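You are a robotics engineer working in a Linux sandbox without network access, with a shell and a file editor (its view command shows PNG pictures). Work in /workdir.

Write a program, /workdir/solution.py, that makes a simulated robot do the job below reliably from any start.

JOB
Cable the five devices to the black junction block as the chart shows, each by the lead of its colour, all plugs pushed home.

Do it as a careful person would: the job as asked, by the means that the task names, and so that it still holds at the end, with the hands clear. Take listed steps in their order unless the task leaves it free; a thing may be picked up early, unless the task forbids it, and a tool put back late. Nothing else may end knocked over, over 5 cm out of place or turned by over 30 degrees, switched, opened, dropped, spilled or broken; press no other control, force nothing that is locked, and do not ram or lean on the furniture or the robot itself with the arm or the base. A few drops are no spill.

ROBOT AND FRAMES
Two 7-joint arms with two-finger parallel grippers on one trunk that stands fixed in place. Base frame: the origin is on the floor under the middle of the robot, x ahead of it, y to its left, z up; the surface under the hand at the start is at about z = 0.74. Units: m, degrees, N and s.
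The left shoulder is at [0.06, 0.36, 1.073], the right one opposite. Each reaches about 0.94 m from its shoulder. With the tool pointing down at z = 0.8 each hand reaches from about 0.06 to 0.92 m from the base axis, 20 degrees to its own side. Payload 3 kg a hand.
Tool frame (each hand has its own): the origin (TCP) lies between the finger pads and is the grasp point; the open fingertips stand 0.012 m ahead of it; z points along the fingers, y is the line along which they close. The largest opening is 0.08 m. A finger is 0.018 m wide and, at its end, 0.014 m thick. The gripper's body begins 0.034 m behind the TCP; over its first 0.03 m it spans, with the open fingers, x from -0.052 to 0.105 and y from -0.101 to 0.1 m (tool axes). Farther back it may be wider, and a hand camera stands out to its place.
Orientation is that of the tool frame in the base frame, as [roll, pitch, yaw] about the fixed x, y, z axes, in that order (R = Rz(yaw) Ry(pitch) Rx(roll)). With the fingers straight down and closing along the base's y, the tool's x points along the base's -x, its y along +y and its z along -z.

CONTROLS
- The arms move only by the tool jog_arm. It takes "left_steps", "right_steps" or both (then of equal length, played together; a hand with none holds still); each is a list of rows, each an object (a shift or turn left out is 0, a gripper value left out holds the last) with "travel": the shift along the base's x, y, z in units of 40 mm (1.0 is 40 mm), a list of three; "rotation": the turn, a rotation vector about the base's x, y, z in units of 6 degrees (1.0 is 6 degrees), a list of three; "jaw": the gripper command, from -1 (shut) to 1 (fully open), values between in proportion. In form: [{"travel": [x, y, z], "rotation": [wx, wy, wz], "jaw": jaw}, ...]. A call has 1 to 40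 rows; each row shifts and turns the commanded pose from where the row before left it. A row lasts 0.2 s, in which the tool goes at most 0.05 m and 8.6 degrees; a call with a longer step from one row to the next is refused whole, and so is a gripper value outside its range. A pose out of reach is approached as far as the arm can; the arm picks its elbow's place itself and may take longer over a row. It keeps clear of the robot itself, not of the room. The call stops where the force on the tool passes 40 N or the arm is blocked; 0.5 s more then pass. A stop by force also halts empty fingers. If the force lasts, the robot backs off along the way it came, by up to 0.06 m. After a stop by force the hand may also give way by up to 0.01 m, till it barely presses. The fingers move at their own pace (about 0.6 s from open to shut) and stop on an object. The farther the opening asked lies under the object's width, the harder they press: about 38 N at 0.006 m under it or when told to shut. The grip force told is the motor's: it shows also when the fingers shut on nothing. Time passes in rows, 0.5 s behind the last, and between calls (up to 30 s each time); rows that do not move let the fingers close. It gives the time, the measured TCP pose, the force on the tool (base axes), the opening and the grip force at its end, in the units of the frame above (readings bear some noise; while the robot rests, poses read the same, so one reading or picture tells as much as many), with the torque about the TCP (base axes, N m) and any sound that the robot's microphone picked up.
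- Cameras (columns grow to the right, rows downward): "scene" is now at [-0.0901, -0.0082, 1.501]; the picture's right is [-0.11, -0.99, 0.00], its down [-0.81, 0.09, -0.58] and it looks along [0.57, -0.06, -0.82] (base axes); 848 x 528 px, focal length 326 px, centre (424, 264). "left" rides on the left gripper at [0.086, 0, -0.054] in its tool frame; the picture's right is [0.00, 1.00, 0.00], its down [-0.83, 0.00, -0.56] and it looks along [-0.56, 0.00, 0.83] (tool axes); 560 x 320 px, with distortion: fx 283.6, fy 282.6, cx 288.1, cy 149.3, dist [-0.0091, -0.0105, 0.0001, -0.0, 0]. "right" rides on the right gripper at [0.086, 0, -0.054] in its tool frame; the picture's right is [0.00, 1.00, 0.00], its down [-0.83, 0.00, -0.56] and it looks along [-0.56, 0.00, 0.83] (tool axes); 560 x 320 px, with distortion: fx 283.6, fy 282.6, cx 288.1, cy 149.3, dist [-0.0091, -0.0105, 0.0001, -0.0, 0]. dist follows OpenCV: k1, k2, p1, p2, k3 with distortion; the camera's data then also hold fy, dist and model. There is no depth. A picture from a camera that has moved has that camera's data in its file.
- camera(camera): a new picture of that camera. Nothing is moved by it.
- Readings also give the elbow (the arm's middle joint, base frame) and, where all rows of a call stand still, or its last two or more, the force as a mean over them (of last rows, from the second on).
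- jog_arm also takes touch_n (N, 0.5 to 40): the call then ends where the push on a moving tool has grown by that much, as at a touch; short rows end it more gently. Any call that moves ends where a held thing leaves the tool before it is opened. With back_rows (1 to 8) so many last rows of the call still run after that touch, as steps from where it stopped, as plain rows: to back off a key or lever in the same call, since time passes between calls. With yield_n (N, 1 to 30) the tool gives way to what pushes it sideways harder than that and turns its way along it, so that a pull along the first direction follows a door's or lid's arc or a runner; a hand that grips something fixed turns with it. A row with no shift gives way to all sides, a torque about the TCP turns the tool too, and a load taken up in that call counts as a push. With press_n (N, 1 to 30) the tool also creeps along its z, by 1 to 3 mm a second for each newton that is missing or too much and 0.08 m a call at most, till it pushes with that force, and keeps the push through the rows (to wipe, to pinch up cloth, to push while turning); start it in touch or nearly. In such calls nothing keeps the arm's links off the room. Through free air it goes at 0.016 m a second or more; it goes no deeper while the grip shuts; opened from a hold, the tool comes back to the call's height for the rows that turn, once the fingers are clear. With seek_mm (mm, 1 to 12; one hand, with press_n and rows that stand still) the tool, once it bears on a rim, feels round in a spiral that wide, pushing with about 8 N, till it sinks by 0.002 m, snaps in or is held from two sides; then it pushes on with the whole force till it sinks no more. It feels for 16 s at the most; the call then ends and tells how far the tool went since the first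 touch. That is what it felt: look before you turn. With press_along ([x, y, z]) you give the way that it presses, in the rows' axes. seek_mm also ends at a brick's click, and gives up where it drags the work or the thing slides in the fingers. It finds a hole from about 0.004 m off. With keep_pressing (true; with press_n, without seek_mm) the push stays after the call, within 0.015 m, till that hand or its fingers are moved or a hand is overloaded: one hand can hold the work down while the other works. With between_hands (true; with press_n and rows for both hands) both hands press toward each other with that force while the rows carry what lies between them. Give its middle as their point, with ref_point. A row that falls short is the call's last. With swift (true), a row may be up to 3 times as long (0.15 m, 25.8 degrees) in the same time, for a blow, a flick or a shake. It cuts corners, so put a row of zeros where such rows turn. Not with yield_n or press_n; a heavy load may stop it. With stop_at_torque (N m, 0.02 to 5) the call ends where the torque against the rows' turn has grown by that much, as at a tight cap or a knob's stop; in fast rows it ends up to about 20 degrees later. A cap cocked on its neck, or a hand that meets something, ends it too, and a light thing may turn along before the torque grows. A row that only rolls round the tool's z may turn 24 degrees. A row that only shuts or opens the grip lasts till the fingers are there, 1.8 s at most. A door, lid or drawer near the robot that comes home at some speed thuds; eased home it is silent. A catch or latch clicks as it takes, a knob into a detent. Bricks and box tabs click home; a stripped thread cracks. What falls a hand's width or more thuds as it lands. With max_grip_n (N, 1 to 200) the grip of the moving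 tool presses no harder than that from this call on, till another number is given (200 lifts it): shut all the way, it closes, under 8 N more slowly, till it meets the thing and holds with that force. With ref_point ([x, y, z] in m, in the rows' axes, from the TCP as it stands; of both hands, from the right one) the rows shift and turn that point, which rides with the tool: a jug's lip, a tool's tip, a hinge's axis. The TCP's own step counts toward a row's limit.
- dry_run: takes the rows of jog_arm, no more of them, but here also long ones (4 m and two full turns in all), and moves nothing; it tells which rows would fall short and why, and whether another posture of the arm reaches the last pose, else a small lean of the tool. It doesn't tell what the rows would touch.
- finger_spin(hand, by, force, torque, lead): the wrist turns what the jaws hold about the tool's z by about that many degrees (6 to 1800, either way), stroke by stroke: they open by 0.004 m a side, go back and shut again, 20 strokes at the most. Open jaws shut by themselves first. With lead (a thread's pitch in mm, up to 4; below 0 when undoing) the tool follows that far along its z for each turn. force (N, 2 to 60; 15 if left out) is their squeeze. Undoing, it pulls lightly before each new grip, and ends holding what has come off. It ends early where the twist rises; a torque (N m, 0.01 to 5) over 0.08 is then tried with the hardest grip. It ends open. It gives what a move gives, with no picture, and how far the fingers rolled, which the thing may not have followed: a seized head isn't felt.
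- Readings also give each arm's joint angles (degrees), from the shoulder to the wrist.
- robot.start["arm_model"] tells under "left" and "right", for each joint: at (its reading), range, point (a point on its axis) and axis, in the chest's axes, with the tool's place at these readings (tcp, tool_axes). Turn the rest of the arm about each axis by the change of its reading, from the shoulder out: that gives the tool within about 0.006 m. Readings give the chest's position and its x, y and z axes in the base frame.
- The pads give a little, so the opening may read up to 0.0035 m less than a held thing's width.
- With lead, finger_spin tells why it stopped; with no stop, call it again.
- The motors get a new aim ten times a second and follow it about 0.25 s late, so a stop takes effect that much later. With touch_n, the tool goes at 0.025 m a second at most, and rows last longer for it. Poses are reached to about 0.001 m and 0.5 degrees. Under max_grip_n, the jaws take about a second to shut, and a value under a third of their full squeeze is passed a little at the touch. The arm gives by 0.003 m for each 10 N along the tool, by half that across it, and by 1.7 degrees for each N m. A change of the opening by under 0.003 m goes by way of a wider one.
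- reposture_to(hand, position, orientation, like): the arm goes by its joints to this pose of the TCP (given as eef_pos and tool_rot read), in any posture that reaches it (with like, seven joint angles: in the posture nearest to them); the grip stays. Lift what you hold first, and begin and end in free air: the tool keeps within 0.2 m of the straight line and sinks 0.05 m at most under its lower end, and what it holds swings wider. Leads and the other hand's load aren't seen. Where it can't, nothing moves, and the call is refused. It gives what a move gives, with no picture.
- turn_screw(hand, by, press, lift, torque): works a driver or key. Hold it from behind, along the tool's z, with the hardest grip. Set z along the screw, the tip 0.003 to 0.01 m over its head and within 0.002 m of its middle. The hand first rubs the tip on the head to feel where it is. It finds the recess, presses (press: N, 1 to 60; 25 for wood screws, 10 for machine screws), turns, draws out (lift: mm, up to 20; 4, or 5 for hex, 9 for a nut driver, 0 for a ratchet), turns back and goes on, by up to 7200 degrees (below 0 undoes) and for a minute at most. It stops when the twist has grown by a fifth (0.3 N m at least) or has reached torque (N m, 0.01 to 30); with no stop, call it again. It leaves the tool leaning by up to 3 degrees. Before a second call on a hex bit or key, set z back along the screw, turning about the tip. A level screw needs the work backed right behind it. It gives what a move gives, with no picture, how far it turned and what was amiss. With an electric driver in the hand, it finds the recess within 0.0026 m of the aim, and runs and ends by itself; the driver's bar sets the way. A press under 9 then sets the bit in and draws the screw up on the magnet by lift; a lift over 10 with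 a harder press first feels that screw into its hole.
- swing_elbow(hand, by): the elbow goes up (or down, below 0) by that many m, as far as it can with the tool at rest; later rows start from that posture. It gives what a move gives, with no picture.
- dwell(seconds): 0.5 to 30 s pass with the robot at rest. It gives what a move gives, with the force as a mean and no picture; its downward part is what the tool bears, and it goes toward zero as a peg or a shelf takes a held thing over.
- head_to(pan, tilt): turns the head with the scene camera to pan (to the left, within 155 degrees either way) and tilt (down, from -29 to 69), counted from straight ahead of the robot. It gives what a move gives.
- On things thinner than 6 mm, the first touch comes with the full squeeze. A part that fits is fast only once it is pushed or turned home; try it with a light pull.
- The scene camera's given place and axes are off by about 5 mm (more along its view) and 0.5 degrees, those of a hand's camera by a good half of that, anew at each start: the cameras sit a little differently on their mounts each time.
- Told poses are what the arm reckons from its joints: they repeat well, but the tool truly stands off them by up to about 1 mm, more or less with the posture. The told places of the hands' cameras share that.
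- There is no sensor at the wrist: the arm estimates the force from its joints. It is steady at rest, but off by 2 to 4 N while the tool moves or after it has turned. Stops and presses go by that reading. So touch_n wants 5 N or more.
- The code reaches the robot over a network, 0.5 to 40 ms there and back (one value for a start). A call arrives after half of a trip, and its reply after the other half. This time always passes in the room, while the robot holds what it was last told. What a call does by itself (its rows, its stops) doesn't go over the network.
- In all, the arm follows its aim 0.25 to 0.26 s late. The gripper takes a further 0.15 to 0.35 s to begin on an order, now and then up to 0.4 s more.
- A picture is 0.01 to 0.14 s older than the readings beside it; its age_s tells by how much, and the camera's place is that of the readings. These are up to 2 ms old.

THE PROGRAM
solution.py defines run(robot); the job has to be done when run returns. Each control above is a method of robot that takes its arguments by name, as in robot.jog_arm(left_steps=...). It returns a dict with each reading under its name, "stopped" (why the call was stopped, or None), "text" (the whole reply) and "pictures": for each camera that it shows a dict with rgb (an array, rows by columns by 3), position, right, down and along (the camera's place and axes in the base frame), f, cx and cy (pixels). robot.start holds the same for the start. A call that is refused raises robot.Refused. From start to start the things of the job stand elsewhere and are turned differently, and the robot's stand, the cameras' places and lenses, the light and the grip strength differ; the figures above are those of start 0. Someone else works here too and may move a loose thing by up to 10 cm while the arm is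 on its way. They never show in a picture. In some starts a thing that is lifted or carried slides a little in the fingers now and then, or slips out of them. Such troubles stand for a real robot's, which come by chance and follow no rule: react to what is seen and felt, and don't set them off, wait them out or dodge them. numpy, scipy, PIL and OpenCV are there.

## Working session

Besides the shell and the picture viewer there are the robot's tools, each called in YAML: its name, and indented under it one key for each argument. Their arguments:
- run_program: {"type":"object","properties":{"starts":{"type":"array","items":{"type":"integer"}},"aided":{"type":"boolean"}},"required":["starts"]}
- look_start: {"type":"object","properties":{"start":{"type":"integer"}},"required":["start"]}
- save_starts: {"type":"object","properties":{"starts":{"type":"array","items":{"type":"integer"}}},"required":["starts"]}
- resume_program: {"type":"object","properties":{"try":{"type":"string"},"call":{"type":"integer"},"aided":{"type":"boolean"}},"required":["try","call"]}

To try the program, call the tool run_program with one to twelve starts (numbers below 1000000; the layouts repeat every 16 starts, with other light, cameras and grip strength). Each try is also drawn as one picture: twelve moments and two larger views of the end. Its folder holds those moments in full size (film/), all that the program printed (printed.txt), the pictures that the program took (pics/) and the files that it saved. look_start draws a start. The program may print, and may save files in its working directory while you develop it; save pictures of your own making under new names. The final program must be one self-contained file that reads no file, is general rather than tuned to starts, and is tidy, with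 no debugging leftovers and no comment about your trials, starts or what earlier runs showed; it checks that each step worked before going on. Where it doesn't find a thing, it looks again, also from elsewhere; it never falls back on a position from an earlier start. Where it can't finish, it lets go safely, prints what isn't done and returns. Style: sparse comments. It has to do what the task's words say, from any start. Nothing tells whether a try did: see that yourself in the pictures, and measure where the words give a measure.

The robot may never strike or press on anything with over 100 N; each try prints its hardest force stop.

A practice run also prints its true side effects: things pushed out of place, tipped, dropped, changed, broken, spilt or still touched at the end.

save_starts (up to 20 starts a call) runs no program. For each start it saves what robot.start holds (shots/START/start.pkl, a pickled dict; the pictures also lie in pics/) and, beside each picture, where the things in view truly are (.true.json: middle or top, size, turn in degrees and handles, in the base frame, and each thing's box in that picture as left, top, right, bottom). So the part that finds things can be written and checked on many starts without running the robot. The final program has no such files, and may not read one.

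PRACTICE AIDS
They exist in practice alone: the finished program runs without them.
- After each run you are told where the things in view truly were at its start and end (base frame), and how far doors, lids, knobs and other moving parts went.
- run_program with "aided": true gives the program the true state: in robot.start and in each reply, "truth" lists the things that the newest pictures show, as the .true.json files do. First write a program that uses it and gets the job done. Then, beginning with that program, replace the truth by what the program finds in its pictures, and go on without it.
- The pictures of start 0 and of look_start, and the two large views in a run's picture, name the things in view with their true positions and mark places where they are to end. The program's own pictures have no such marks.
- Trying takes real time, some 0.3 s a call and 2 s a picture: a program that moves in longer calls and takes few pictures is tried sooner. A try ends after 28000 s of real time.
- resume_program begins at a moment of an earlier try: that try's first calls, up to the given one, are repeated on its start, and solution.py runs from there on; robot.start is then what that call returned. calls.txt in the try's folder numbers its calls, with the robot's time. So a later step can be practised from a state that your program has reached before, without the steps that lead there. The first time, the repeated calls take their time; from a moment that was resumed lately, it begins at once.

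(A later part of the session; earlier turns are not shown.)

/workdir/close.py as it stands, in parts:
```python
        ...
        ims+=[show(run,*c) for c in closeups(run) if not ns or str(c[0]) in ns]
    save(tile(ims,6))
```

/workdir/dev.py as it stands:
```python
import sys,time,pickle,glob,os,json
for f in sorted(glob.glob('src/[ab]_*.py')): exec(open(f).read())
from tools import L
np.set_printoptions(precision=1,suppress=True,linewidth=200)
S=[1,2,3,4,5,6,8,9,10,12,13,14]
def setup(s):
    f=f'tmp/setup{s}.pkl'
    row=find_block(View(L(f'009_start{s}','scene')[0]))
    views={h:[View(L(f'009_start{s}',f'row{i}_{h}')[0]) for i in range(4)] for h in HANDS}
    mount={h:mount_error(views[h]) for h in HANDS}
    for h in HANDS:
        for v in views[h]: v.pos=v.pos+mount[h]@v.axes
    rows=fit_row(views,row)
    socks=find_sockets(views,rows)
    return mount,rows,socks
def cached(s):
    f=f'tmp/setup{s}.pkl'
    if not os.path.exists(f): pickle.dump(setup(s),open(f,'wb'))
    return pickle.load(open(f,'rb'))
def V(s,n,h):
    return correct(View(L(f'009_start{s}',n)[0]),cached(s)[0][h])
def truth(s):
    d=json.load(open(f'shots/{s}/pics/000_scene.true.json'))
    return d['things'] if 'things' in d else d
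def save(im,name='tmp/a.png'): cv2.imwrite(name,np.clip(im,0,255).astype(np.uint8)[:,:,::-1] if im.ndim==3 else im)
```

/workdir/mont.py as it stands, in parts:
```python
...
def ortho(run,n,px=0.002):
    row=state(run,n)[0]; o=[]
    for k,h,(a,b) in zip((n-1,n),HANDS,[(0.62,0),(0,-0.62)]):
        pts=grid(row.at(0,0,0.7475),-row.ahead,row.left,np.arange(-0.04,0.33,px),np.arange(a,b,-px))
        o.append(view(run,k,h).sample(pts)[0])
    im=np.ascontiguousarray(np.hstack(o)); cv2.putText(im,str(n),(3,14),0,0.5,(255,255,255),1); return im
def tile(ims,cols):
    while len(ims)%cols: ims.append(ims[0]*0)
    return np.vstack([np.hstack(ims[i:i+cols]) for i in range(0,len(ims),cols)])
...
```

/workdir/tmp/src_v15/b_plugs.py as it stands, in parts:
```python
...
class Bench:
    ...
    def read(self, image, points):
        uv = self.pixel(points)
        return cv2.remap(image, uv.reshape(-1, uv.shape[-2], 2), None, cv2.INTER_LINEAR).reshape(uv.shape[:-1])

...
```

```bash
cd /workdir; ./lg.sh $(cd runs; ls -d 016_*)
```

```text
== 016_start1

v9 [cf4]l gr(257,195)>185 (ends,-2,-25,1.96) e.88 put 
v12 [cf1]r bl(210,-205)>-414 (side,-95,4,1.3) s.78 put 
v15 r pu(205,-446)>-193 (side,-88,4,1.3) s.82 put 
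v18 l or(94,306)>295 (ends,5,12,1.64) e.88 |move [left] {step: 0.03} SHORT None stopped in row 3 (left hand): the held thing left the tool; the commanded pose is now the |put False d0.125 u0.581 z0.7723 
v21 l or(89,304)>295 (side,53,24,2.15) s.84 put 
v24 [cf2]r ye(88,-50)>-303 (ends,10,12,1.65) e.84 |move [right] {step: 0.03} SHORT None stopped in row 4 (right hand): the held thing left the tool; the commanded pose is now t |put False d0.127 u-0.607 z0.7720 
v27 [cf3]r ye(88,-49)>-303 (side,-42,4,1.95) s.86 put 
v30 l or(125,95)>295 (side,89,4,1.24) s.84 put 
v33 r ye(114,-265)>-303 (side,-91,4,1.24) s.83 put 
v36 l or(125,-201)>42 (final,-74,20,0.3) f.83 OK 
v39 l or(198,449)>295 (final,100,20,0.3) f.82 OK |from [-18.6 0.2 0.3] 
     ~ [-6.3 0.6 0.4] F[-4. -1. 1.] w0.0131 None : the force on the tool changed by as much as was asked; the commanded pose  
     ~ [-14.8 0.1 0.3] F[-0. 0. -0.] w0.0131 None 
     ~ [ 3.5 -0. -3.2] F[-2. 0. 1.] w0.0131 snap : it sank and bears again, or is held from two sides; the commanded pose is  
v42 l ye(130,-51)>-3 (final,77,20,0.0) f.83 OK 
v45 l pu(168,-117)>88 (final,81,20,0.78) f.52 |take False w 0.0035 z0.7692 
v48 l bl(185,-69)>-95 (final,83,20,0.3) f.74 OK 
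v51 r ye(185,-453)>-303 (final,-91,20,0.3) f.83 OK 
v54 l pu(163,-116)>88 (final,87,20,1.1) f.8 OK 
v57 r pu(167,-369)>-193 (final,-90,20,0.0) f.83 OK 
v60 r bl(215,-498)>-414 (final,-88,20,0.0) f.76 OK 
v63 l gr(266,46)>-49 (final,-101,20,0.0) f.85 OK 
v66 l gr(216,387)>185 (final,92,20,0.0) f.83 OK 
v69 |check_row v75 []
== 016_start10

v9 [cf4]l gr(252,213)>189 (ends,0,-25,1.95) e.87 put 
v12 [cf1]r pu(201,-373)>-189 (side,-94,4,1.0) s.87 put 
v15 r bl(153,-265)>-409 (side,-93,4,1.0) s.82 put 
v18 r ye(75,-305)>-299 (ends,-2,12,1.63) e.81 put 
v21 l or(60,97)>299 (ends,-7,12,1.64) e.85 put 
v24 l bl(148,-74)>-91 (ends,-4,12,1.63) e.68 put 
v27 l bl(146,-33)>-91 (final,74,20,0.45) f.73 OK 
v30 l gr(250,41)>-46 (final,-100,20,0.0) f.85 OK |move [left] {} SHORT None None [(([0.474, 0.132, 0.896]), ([ 30., 22., 5., 115., 164., -33., -133.]))] 
v33 r ye(118,-440)>-299 (final,-92,20,0.0) f.86 OK 
v36 r bl(174,-532)>-409 (final,-90,20,0.0) f.82 OK 
v39 l or(123,570)>299 (final,92,20,0.0) f.81 OK 
v42 l or(51,34)>46 (final,-22,20,0.3) f.82 OK 
v45 r pu(228,-603)>-189 (final,-90,20,0.0) f.85 OK 
v48 l pu(200,3)>92 (final,35,20,0.0) f.77 OK 
v51 N ye(67,93)>0 None |move [left] {step: 0.03} SHORT None None |HEARD pop jog_arm put |tugged yellow 0.000 
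v53 |take False w 0.0 z0.7893 |retested purple 0.092 False False |HEARD pop jog_arm OK |retested purple -0.189 True False 
v55 l ye(141,30)>0 (side,30,4,1.3) f.64 OK 
v58 l pu(115,99)>92 (final,34,20,0.3) f.78 OK 
v61 l gr(224,362)>189 (final,86,20,0.0) s.82 put 
v64 [cf1]l gr(183,363)>189 (final,83,20,0.0) f.81 OK 
v67 |HEARD pop jog_arm OK |retested orange 0.299 True False |HEARD pop jog_arm OK |retested orange 0.046 True False |HEARD pop jog_arm OK |retested green -0.046 True False |HEARD pop jog_arm OK |retested black -0.091 True False |HEARD pop jog_arm OK |retested yellow -0.299 True False |HEARD pop jog_arm OK |retested black -0.409 True False 
v69 |check_row v75 []
== 016_start11

v9 l gr(270,149)>193 (side,93,4,1.0) s.8 put 
v12 r bl(201,-251)>-407 (side,-88,4,1.0) s.79 put 
v15 l or(116,327)>302 (side,83,4,1.0) s.83 put 
v18 r ye(91,-220)>-298 (ends,4,12,1.63) e.85 put 
v21 l or(123,272)>302 (side,89,4,1.24) s.84 put 
v24 r ye(153,-389)>-298 (side,-97,4,1.0) s.87 put 
v27 r pu(52,-311)>-188 (ends,0,12,1.62) e.88 put 
v30 r pu(76,-68)>95 (ends,-8,12,1.65) e.86 put 
v33 l pu(180,-6)>95 (final,96,20,0.0) f.83 OK 
v36 r or(176,-161)>48 (final,-115,20,0.3) f.84 |take False w 0.0172 z0.7591 
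v39 r ye(156,-69)>2 (side,79,4,1.42) s.77 put 
v42 l ye(173,36)>2 (final,82,20,0.3) f.83 OK 
v45 r bl(206,-71)>-90 (final,87,20,0.3) f.72 OK 
v48 r gr(230,45)>-44 (final,-95,20,0.0) f.84 OK 
v51 l gr(186,405)>193 (final,88,20,0.0) f.79 OK 
v54 [cf1]r or(184,-125)>48 (side,-132,4,1.3) s.75 put 
v57 [cf1]r or(197,-124)>48 (side,-101,4,1.54) s.85 put 
v60 r or(157,-110)>48 (final,-85,20,0.59) f.86 |take False w 0.0038 z0.7680 
v63 r or(161,-114)>48 (ends,-19,12,1.68) e.71 put 
v66 r or(136,-78)>48 (side,-75,4,1.87) s.86 put 
v69 r or(136,-86)>48 (final,-50,20,0.99) f.88 OK 
v72 r pu(114,-275)>-188 (final,-55,20,0.0) f.86 OK 
v75 r ye(182,-312)>-298 (final,-84,20,0.0) f.87 OK 
v78 l or(112,408)>302 (final,67,20,0.0) f.83 OK 
v81 r bl(219,-501)>-407 (final,-90,20,0.0) f.83 OK 
v84 |check_row v90 []
== 016_start4

v9 l gr(269,194)>186 (side,91,4,1.0) s.84 put 
v12 r bl(205,-319)>-414 (side,-93,4,1.0) s.76 put 
v15 r pu(168,-232)>-193 (side,-89,4,1.0) s.85 put 
v18 l or(103,175)>297 (side,94,4,1.58) s.83 put 
v21 r pu(143,-353)>-193 (side,-93,4,1.24) s.84 put 
v24 r ye(75,-284)>-302 (ends,15,12,1.67) e.85 put 
v27 r ye(123,-65)>-3 (side,91,4,1.58) s.8 put 
v30 r pu(75,-79)>89 (ends,-20,12,1.69) e.82 |move [right] {step: 0.03} SHORT None stopped in row 7 (right hand): the held thing left the tool; the commanded pose is now t put 
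v33 r or(135,-79)>43 (side,-93,4,1.58) f.85 |take False w None z0.7690 
v36 r or(131,-78)>43 (side,-90,4,1.58) s.85 |take False w 0.0217 z0.7569 
v39 r or(126,-80)>43 (ends,-2,12,1.63) e.7 put 
v42 l pu(141,-17)>89 (final,66,20,1.14) f.85 OK 
v45 l ye(168,-58)>-3 (final,94,20,0.3) f.81 |take False w None z0.7690 
v48 l ye(166,-58)>-3 (final,95,20,1.1) CLOSE-NONE 
v51 l ye(166,-58)>-3 (final,95,20,1.5) CLOSE-NONE 
v54 r or(173,-103)>43 (side,-89,4,1.78) s.82 |take False w 0.0209 z0.7573 
v57 r ye(163,-58)>-3 (side,92,4,1.54) s.78 |take False w None z0.7673 
v60 l ye(164,-58)>-3 (final,92,20,1.92) CLOSE-NONE 
v63 l ye(164,-59)>-3 (final,92,20,2.34) f.81 |take False w None z0.7689 
v66 l gr(238,42)>-49 (final,-97,20,0.0) f.85 OK 
v69 r bl(195,-67)>-95 (ends,1,12,1.62) e.48 |take False w None z0.7713 
v72 r bl(200,-67)>-95 (final,88,20,0.74) f.74 OK 
v75 r ye(164,-58)>-3 (side,92,4,2.34) s.82 put 
v78 l or(172,-81)>43 (final,-129,20,0.78) s.85 put 
v81 l ye(134,-50)>-3 (ends,-10,12,1.65) e.83 put 
v84 l ye(134,-52)>-3 (final,62,20,1.61) f.83 |push False [-3.4 0.7 3.1] w 0.0137 None None [-94. -62. 124. 110. 75. 34. -12.] |from [-19.1 -0.1 0.5] 
     ~ [-4.1 0. 0.1] F[-8. 0. 1.] w0.0137 None ): the force on the tool changed by as much as was asked; the commanded pose n 
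     ~ [-14. 0.6 0.3] F[2. 2. 1.] w0.0137 None 
     ~ [-4. 0.1 -0.2] F[-2. 2. -1.] w0.0137 None : it sank and bears again, or is held from two sides; the commanded pose is  
     ~ [-14.3 0.5 -0. ] F[ 2. -1. -1.] w0.0137 None 
     ~ [-3.4 0.7 3.1] F[-10. 9. -4.] w0.0137 None |move [left] {step: 0.03} SHORT None None put 
v87 l ye(114,-43)>-3 (final,23,20,1.33) CLOSE-NONE 
v90 l ye(153,39)>-3 (ends,-24,12,1.94) e.63 put 
v93 l ye(135,9)>-3 (final,53,20,1.34) f.84 OK |from [-18.9 -0.5 -0.7] 
     ~ [-11.1 -0.7 -0.7] F[-4. 0. -1.] w0.0137 None : the force on the tool changed by as much as was asked; the commanded po 
     ~ [-14.4 0.2 0.4] F[-0. 1. -1.] w0.0137 None 
     ~ [-0.8 1.1 -1.3] F[-2. -1. -0.] w0.0137 snap : it sank and bears again, or is held from two sides; the commanded pose i 
v96 l or(212,-85)>43 (final,-120,20,0.59) f.84 OK 
v99 l gr(194,369)>186 (final,125,20,0.0) f.8 OK 
v102 r pu(181,-287)>-193 (final,-82,20,0.3) f.82 OK 
v105 l or(98,462)>297 (final,86,20,0.0) f.84 OK 
v108 r ye(122,-449)>-302 (final,-78,20,0.0) f.84 OK 
v111 r bl(227,-506)>-414 (final,-91,20,0.0) f.76 OK |from [-18.7 -0.3 -0.1] 
     ~ [-12.7 0.2 -0.3] F[-2. 0. -0.] w0.0137 None ): the force on the tool changed by as much as was asked; the commanded po 
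     ~ [-13.7 -0.9 0.4] F[1. 0. 0.] w0.0137 None 
     ~ [-2.8 0.6 1.6] F[2. 2. 1.] w0.0137 snap ): it sank and bears again, or is held from two sides; the commanded pose is n 
v114 |check_row v120 []
== 016_start6

v9 l gr(250,151)>190 (side,94,4,1.0) s.84 put 
v12 r bl(226,-144)>-409 (side,-98,4,1.0) s.78 put 
v15 l gr(213,228)>190 (side,87,4,1.24) s.83 put 
v18 r bl(195,-293)>-409 (side,-97,4,1.24) s.77 put 
v21 r ye(80,-329)>-299 (ends,1,12,1.62) e.86 put 
v24 r pu(62,-413)>-189 (ends,0,12,1.62) e.88 put 
v27 l or(53,189)>300 (ends,-3,12,1.63) e.87 put 
v30 r pu(104,-393)>-189 (side,-93,4,1.0) s.86 put 
v33 l or(153,410)>300 (side,96,4,1.0) f.85 OK |from [-18.7 0.2 0.6] 
     ~ [-8.3 -0.4 -0. ] F[-1. -1. 0.] w0.0137 None : the force on the tool changed by as much as was asked; the commanded pos 
     ~ [-15.2 0.1 0.6] F[ 0. -2. -0.] w0.0137 None 
     ~ [ 2. 0.7 -3.3] F[-1. -1. -1.] w0.0137 snap : it sank and bears again, or is held from two sides; the commanded pose is 
v36 r ye(124,-64)>1 (final,83,20,0.08) f.83 OK 
v39 r pu(73,-71)>93 (side,41,24,2.55) CLOSE-NONE 
v42 N pu(72,-69)>93 None put |tugged purple 0.093 
v44 r pu(139,-126)>93 (final,51,20,0.3) f.75 OK |from [-19.5 0.7 0.9] 
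     ~ [-5.3 -0.6 0.3] F[ 4. -0. -1.] w0.0139 None ): the force on the tool changed by as much as was asked; the commanded po 
     ~ [-16.8 1.3 -0.5] F[ 1. -1. 0.] w0.0139 None 
     ~ [-4.2 -2.4 -0.4] F[ 0. 1. -0.] w0.0139 snap ): it sank and bears again, or is held from two sides; the commanded pose  
v47 r bl(217,-72)>-90 (final,103,20,0.36) f.73 |push False [-10. 3.8 3.4] w 0.0139 None None [ 16. 36. 26. 122. 105. -28. -76.] |from [-19. 0.6 0.2] 
     ~ [-10. 1. -0.6] F[-2. -2. -0.] w0.0139 None ): the force on the tool changed by as much as was asked; the commanded pos 
     ~ [-14. 0.1 0.9] F[-1. -1. -2.] w0.0139 None 
     ~ [-9.9 4.9 5.5] F[-8. -0. -2.] w0.0139 None 
     ~ [-11.6 -0.4 1.1] F[-1. -1. -1.] w0.0139 None 
     ~ [-10. 3.8 3.4] F[-10. 0. -3.] w0.0139 None |move [right] {step: 0.03} SHORT None None put 
v50 r bl(190,-84)>-90 (final,54,20,0.62) f.64 OK 
v53 r gr(184,-222)>-44 (final,-116,20,0.3) f.82 OK 
v56 l gr(148,331)>190 (final,72,20,0.0) f.83 OK 
v59 r or(123,-139)>47 (final,-71,20,0.6) f.87 |take False w 0.0173 z0.7590 
v62 r or(121,-142)>47 (final,-64,20,1.4) f.87 OK 
v65 r pu(138,-310)>-189 (final,-69,20,0.0) f.86 OK 
v68 r ye(180,-338)>-299 (final,-81,20,0.0) f.86 OK 
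v71 r bl(241,-255)>-409 (final,-85,20,0.0) f.82 OK 
v74 |check_row v80 []
== 016_start8

v9 l gr(277,129)>181 (side,93,4,1.0) s.76 put 
v12 r pu(190,-301)>-198 (side,-87,4,1.0) s.87 put 
v15 l or(105,312)>291 (side,92,4,1.0) s.81 put 
v18 r ye(26,-211)>-308 (ends,1,26,1.76) e.79 put 
v21 r bl(44,-184)>-417 (ends,7,20,1.72) e.66 |move [right] {step: 0.03} SHORT None stopped in row 5 (right hand): the held thing left the tool; the commanded pose is now t |put False d0.125 u-0.607 z0.7722 
v24 r bl(44,-223)>-417 (ends,10,20,2.29) e.67 put 
v27 l or(114,364)>291 (side,92,4,1.24) s.81 put 
v30 r ye(70,-113)>-9 (ends,-26,12,1.71) e.81 put 
v33 r bl(155,86)>-100 (final,111,20,0.66) s.61 put 
v36 r ye(169,-73)>-9 (final,73,20,0.3) f.79 OK 
v39 r or(189,39)>37 (final,-111,20,0.3) f.74 OK 
v42 r bl(188,89)>-100 (final,96,20,0.0) f.69 OK 
v45 l or(125,486)>291 (final,78,20,0.0) f.8 OK 
v48 r pu(212,-67)>83 (final,88,20,0.0) f.84 OK 
v51 r pu(216,-361)>-198 (final,-95,20,0.3) f.86 OK 
v54 r ye(187,-462)>-308 (final,-91,20,0.0) f.86 OK 
v57 r bl(126,-508)>-417 (final,-75,20,0.0) f.76 OK 
v60 r gr(234,46)>-54 (final,-92,20,0.0) f.86 OK 
v63 l gr(208,379)>181 (final,80,20,0.0) f.74 OK |from [-18.8 1. -0.4] 
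     ~ [-11.9 -0.2 -0.8] F[-4. -1. -0.] w0.0137 None : the force on the tool changed by as much as was asked; the commanded p 
     ~ [-14.3 0.2 0.7] F[ 1. -0. -2.] w0.0137 None 
     ~ [-1.7 2.5 -0.8] F[-2. 0. -2.] w0.0137 snap : it sank and bears again, or is held from two sides; the commanded pose is 
v66 |check_row v72 []
```

```bash
cd /workdir && python - <<'E'
exec(open('mont.py').read().split("if __name__")[0])
L=[('016_start4',n) for n in (9,18,21,27,45,114)]+[('016_start6',n) for n in (12,15,21,33,47,74)]+[('016_start10',n) for n in (21,24,39)]+[('016_start1',n) for n in (15,24,36)]
save(tile([ortho(r,n,0.0024) for r,n in L],3))
E
```

```text
(no output)
```

View /workdir/tmp/a.png

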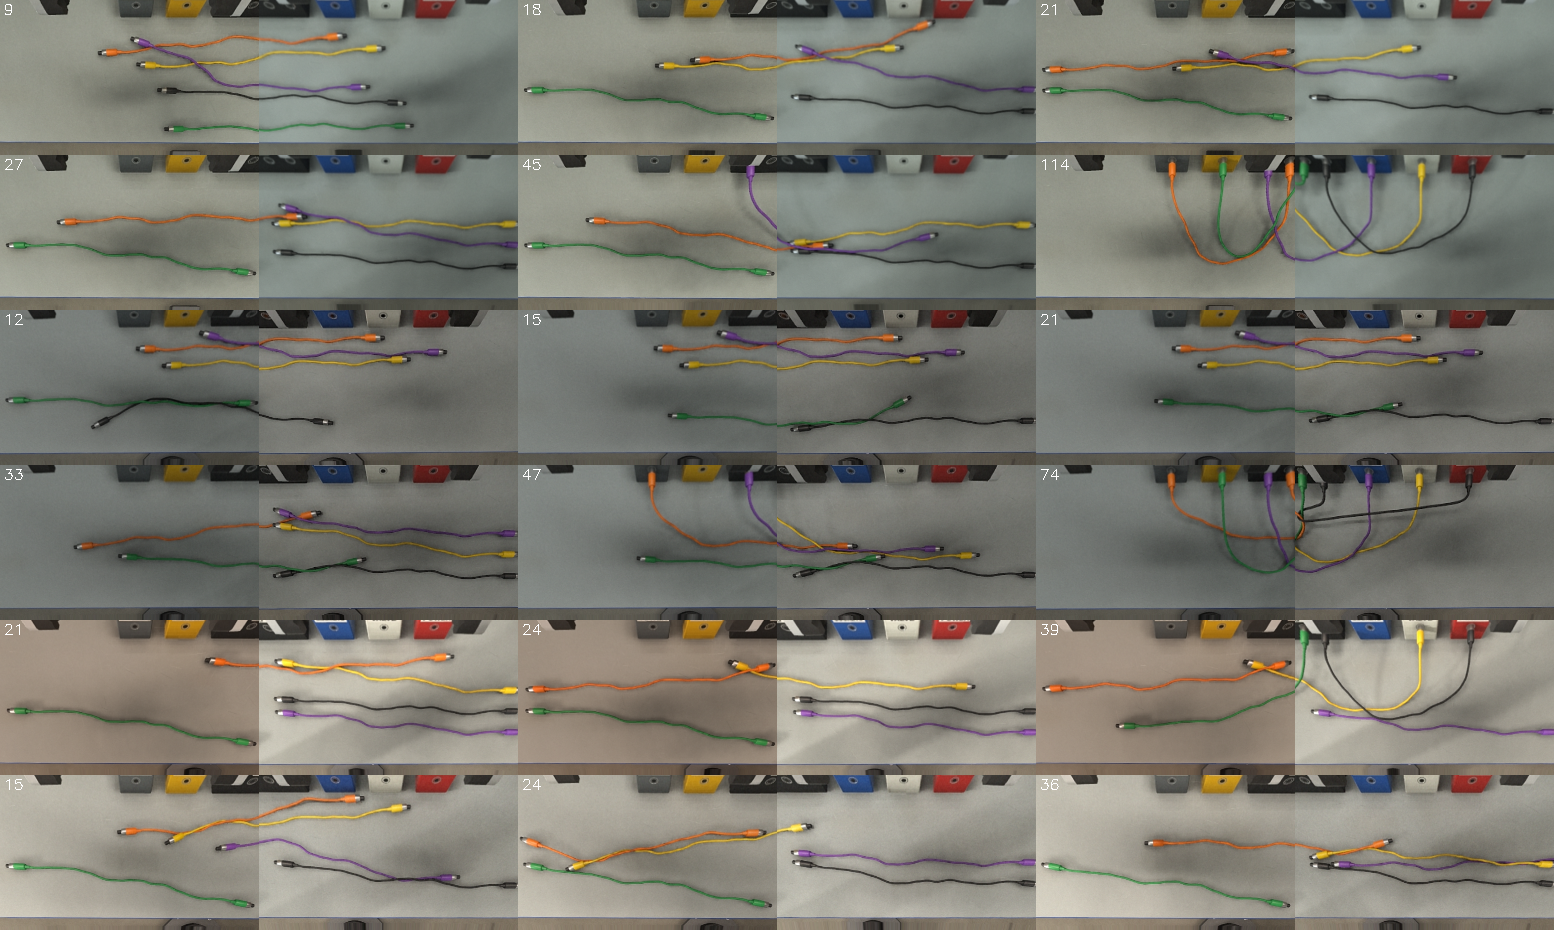

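```bash
cd /workdir && sed -i 's/save(tile(ims,6))/save(tile(ims,6))/' close.py && python close.py 016_start4:34:37:46:49:55:58:64:70:88 016_start11:37:61 016_start1:19:25:46 016_start6:40:48:60 016_start8:22
```

```text
(no output)
```

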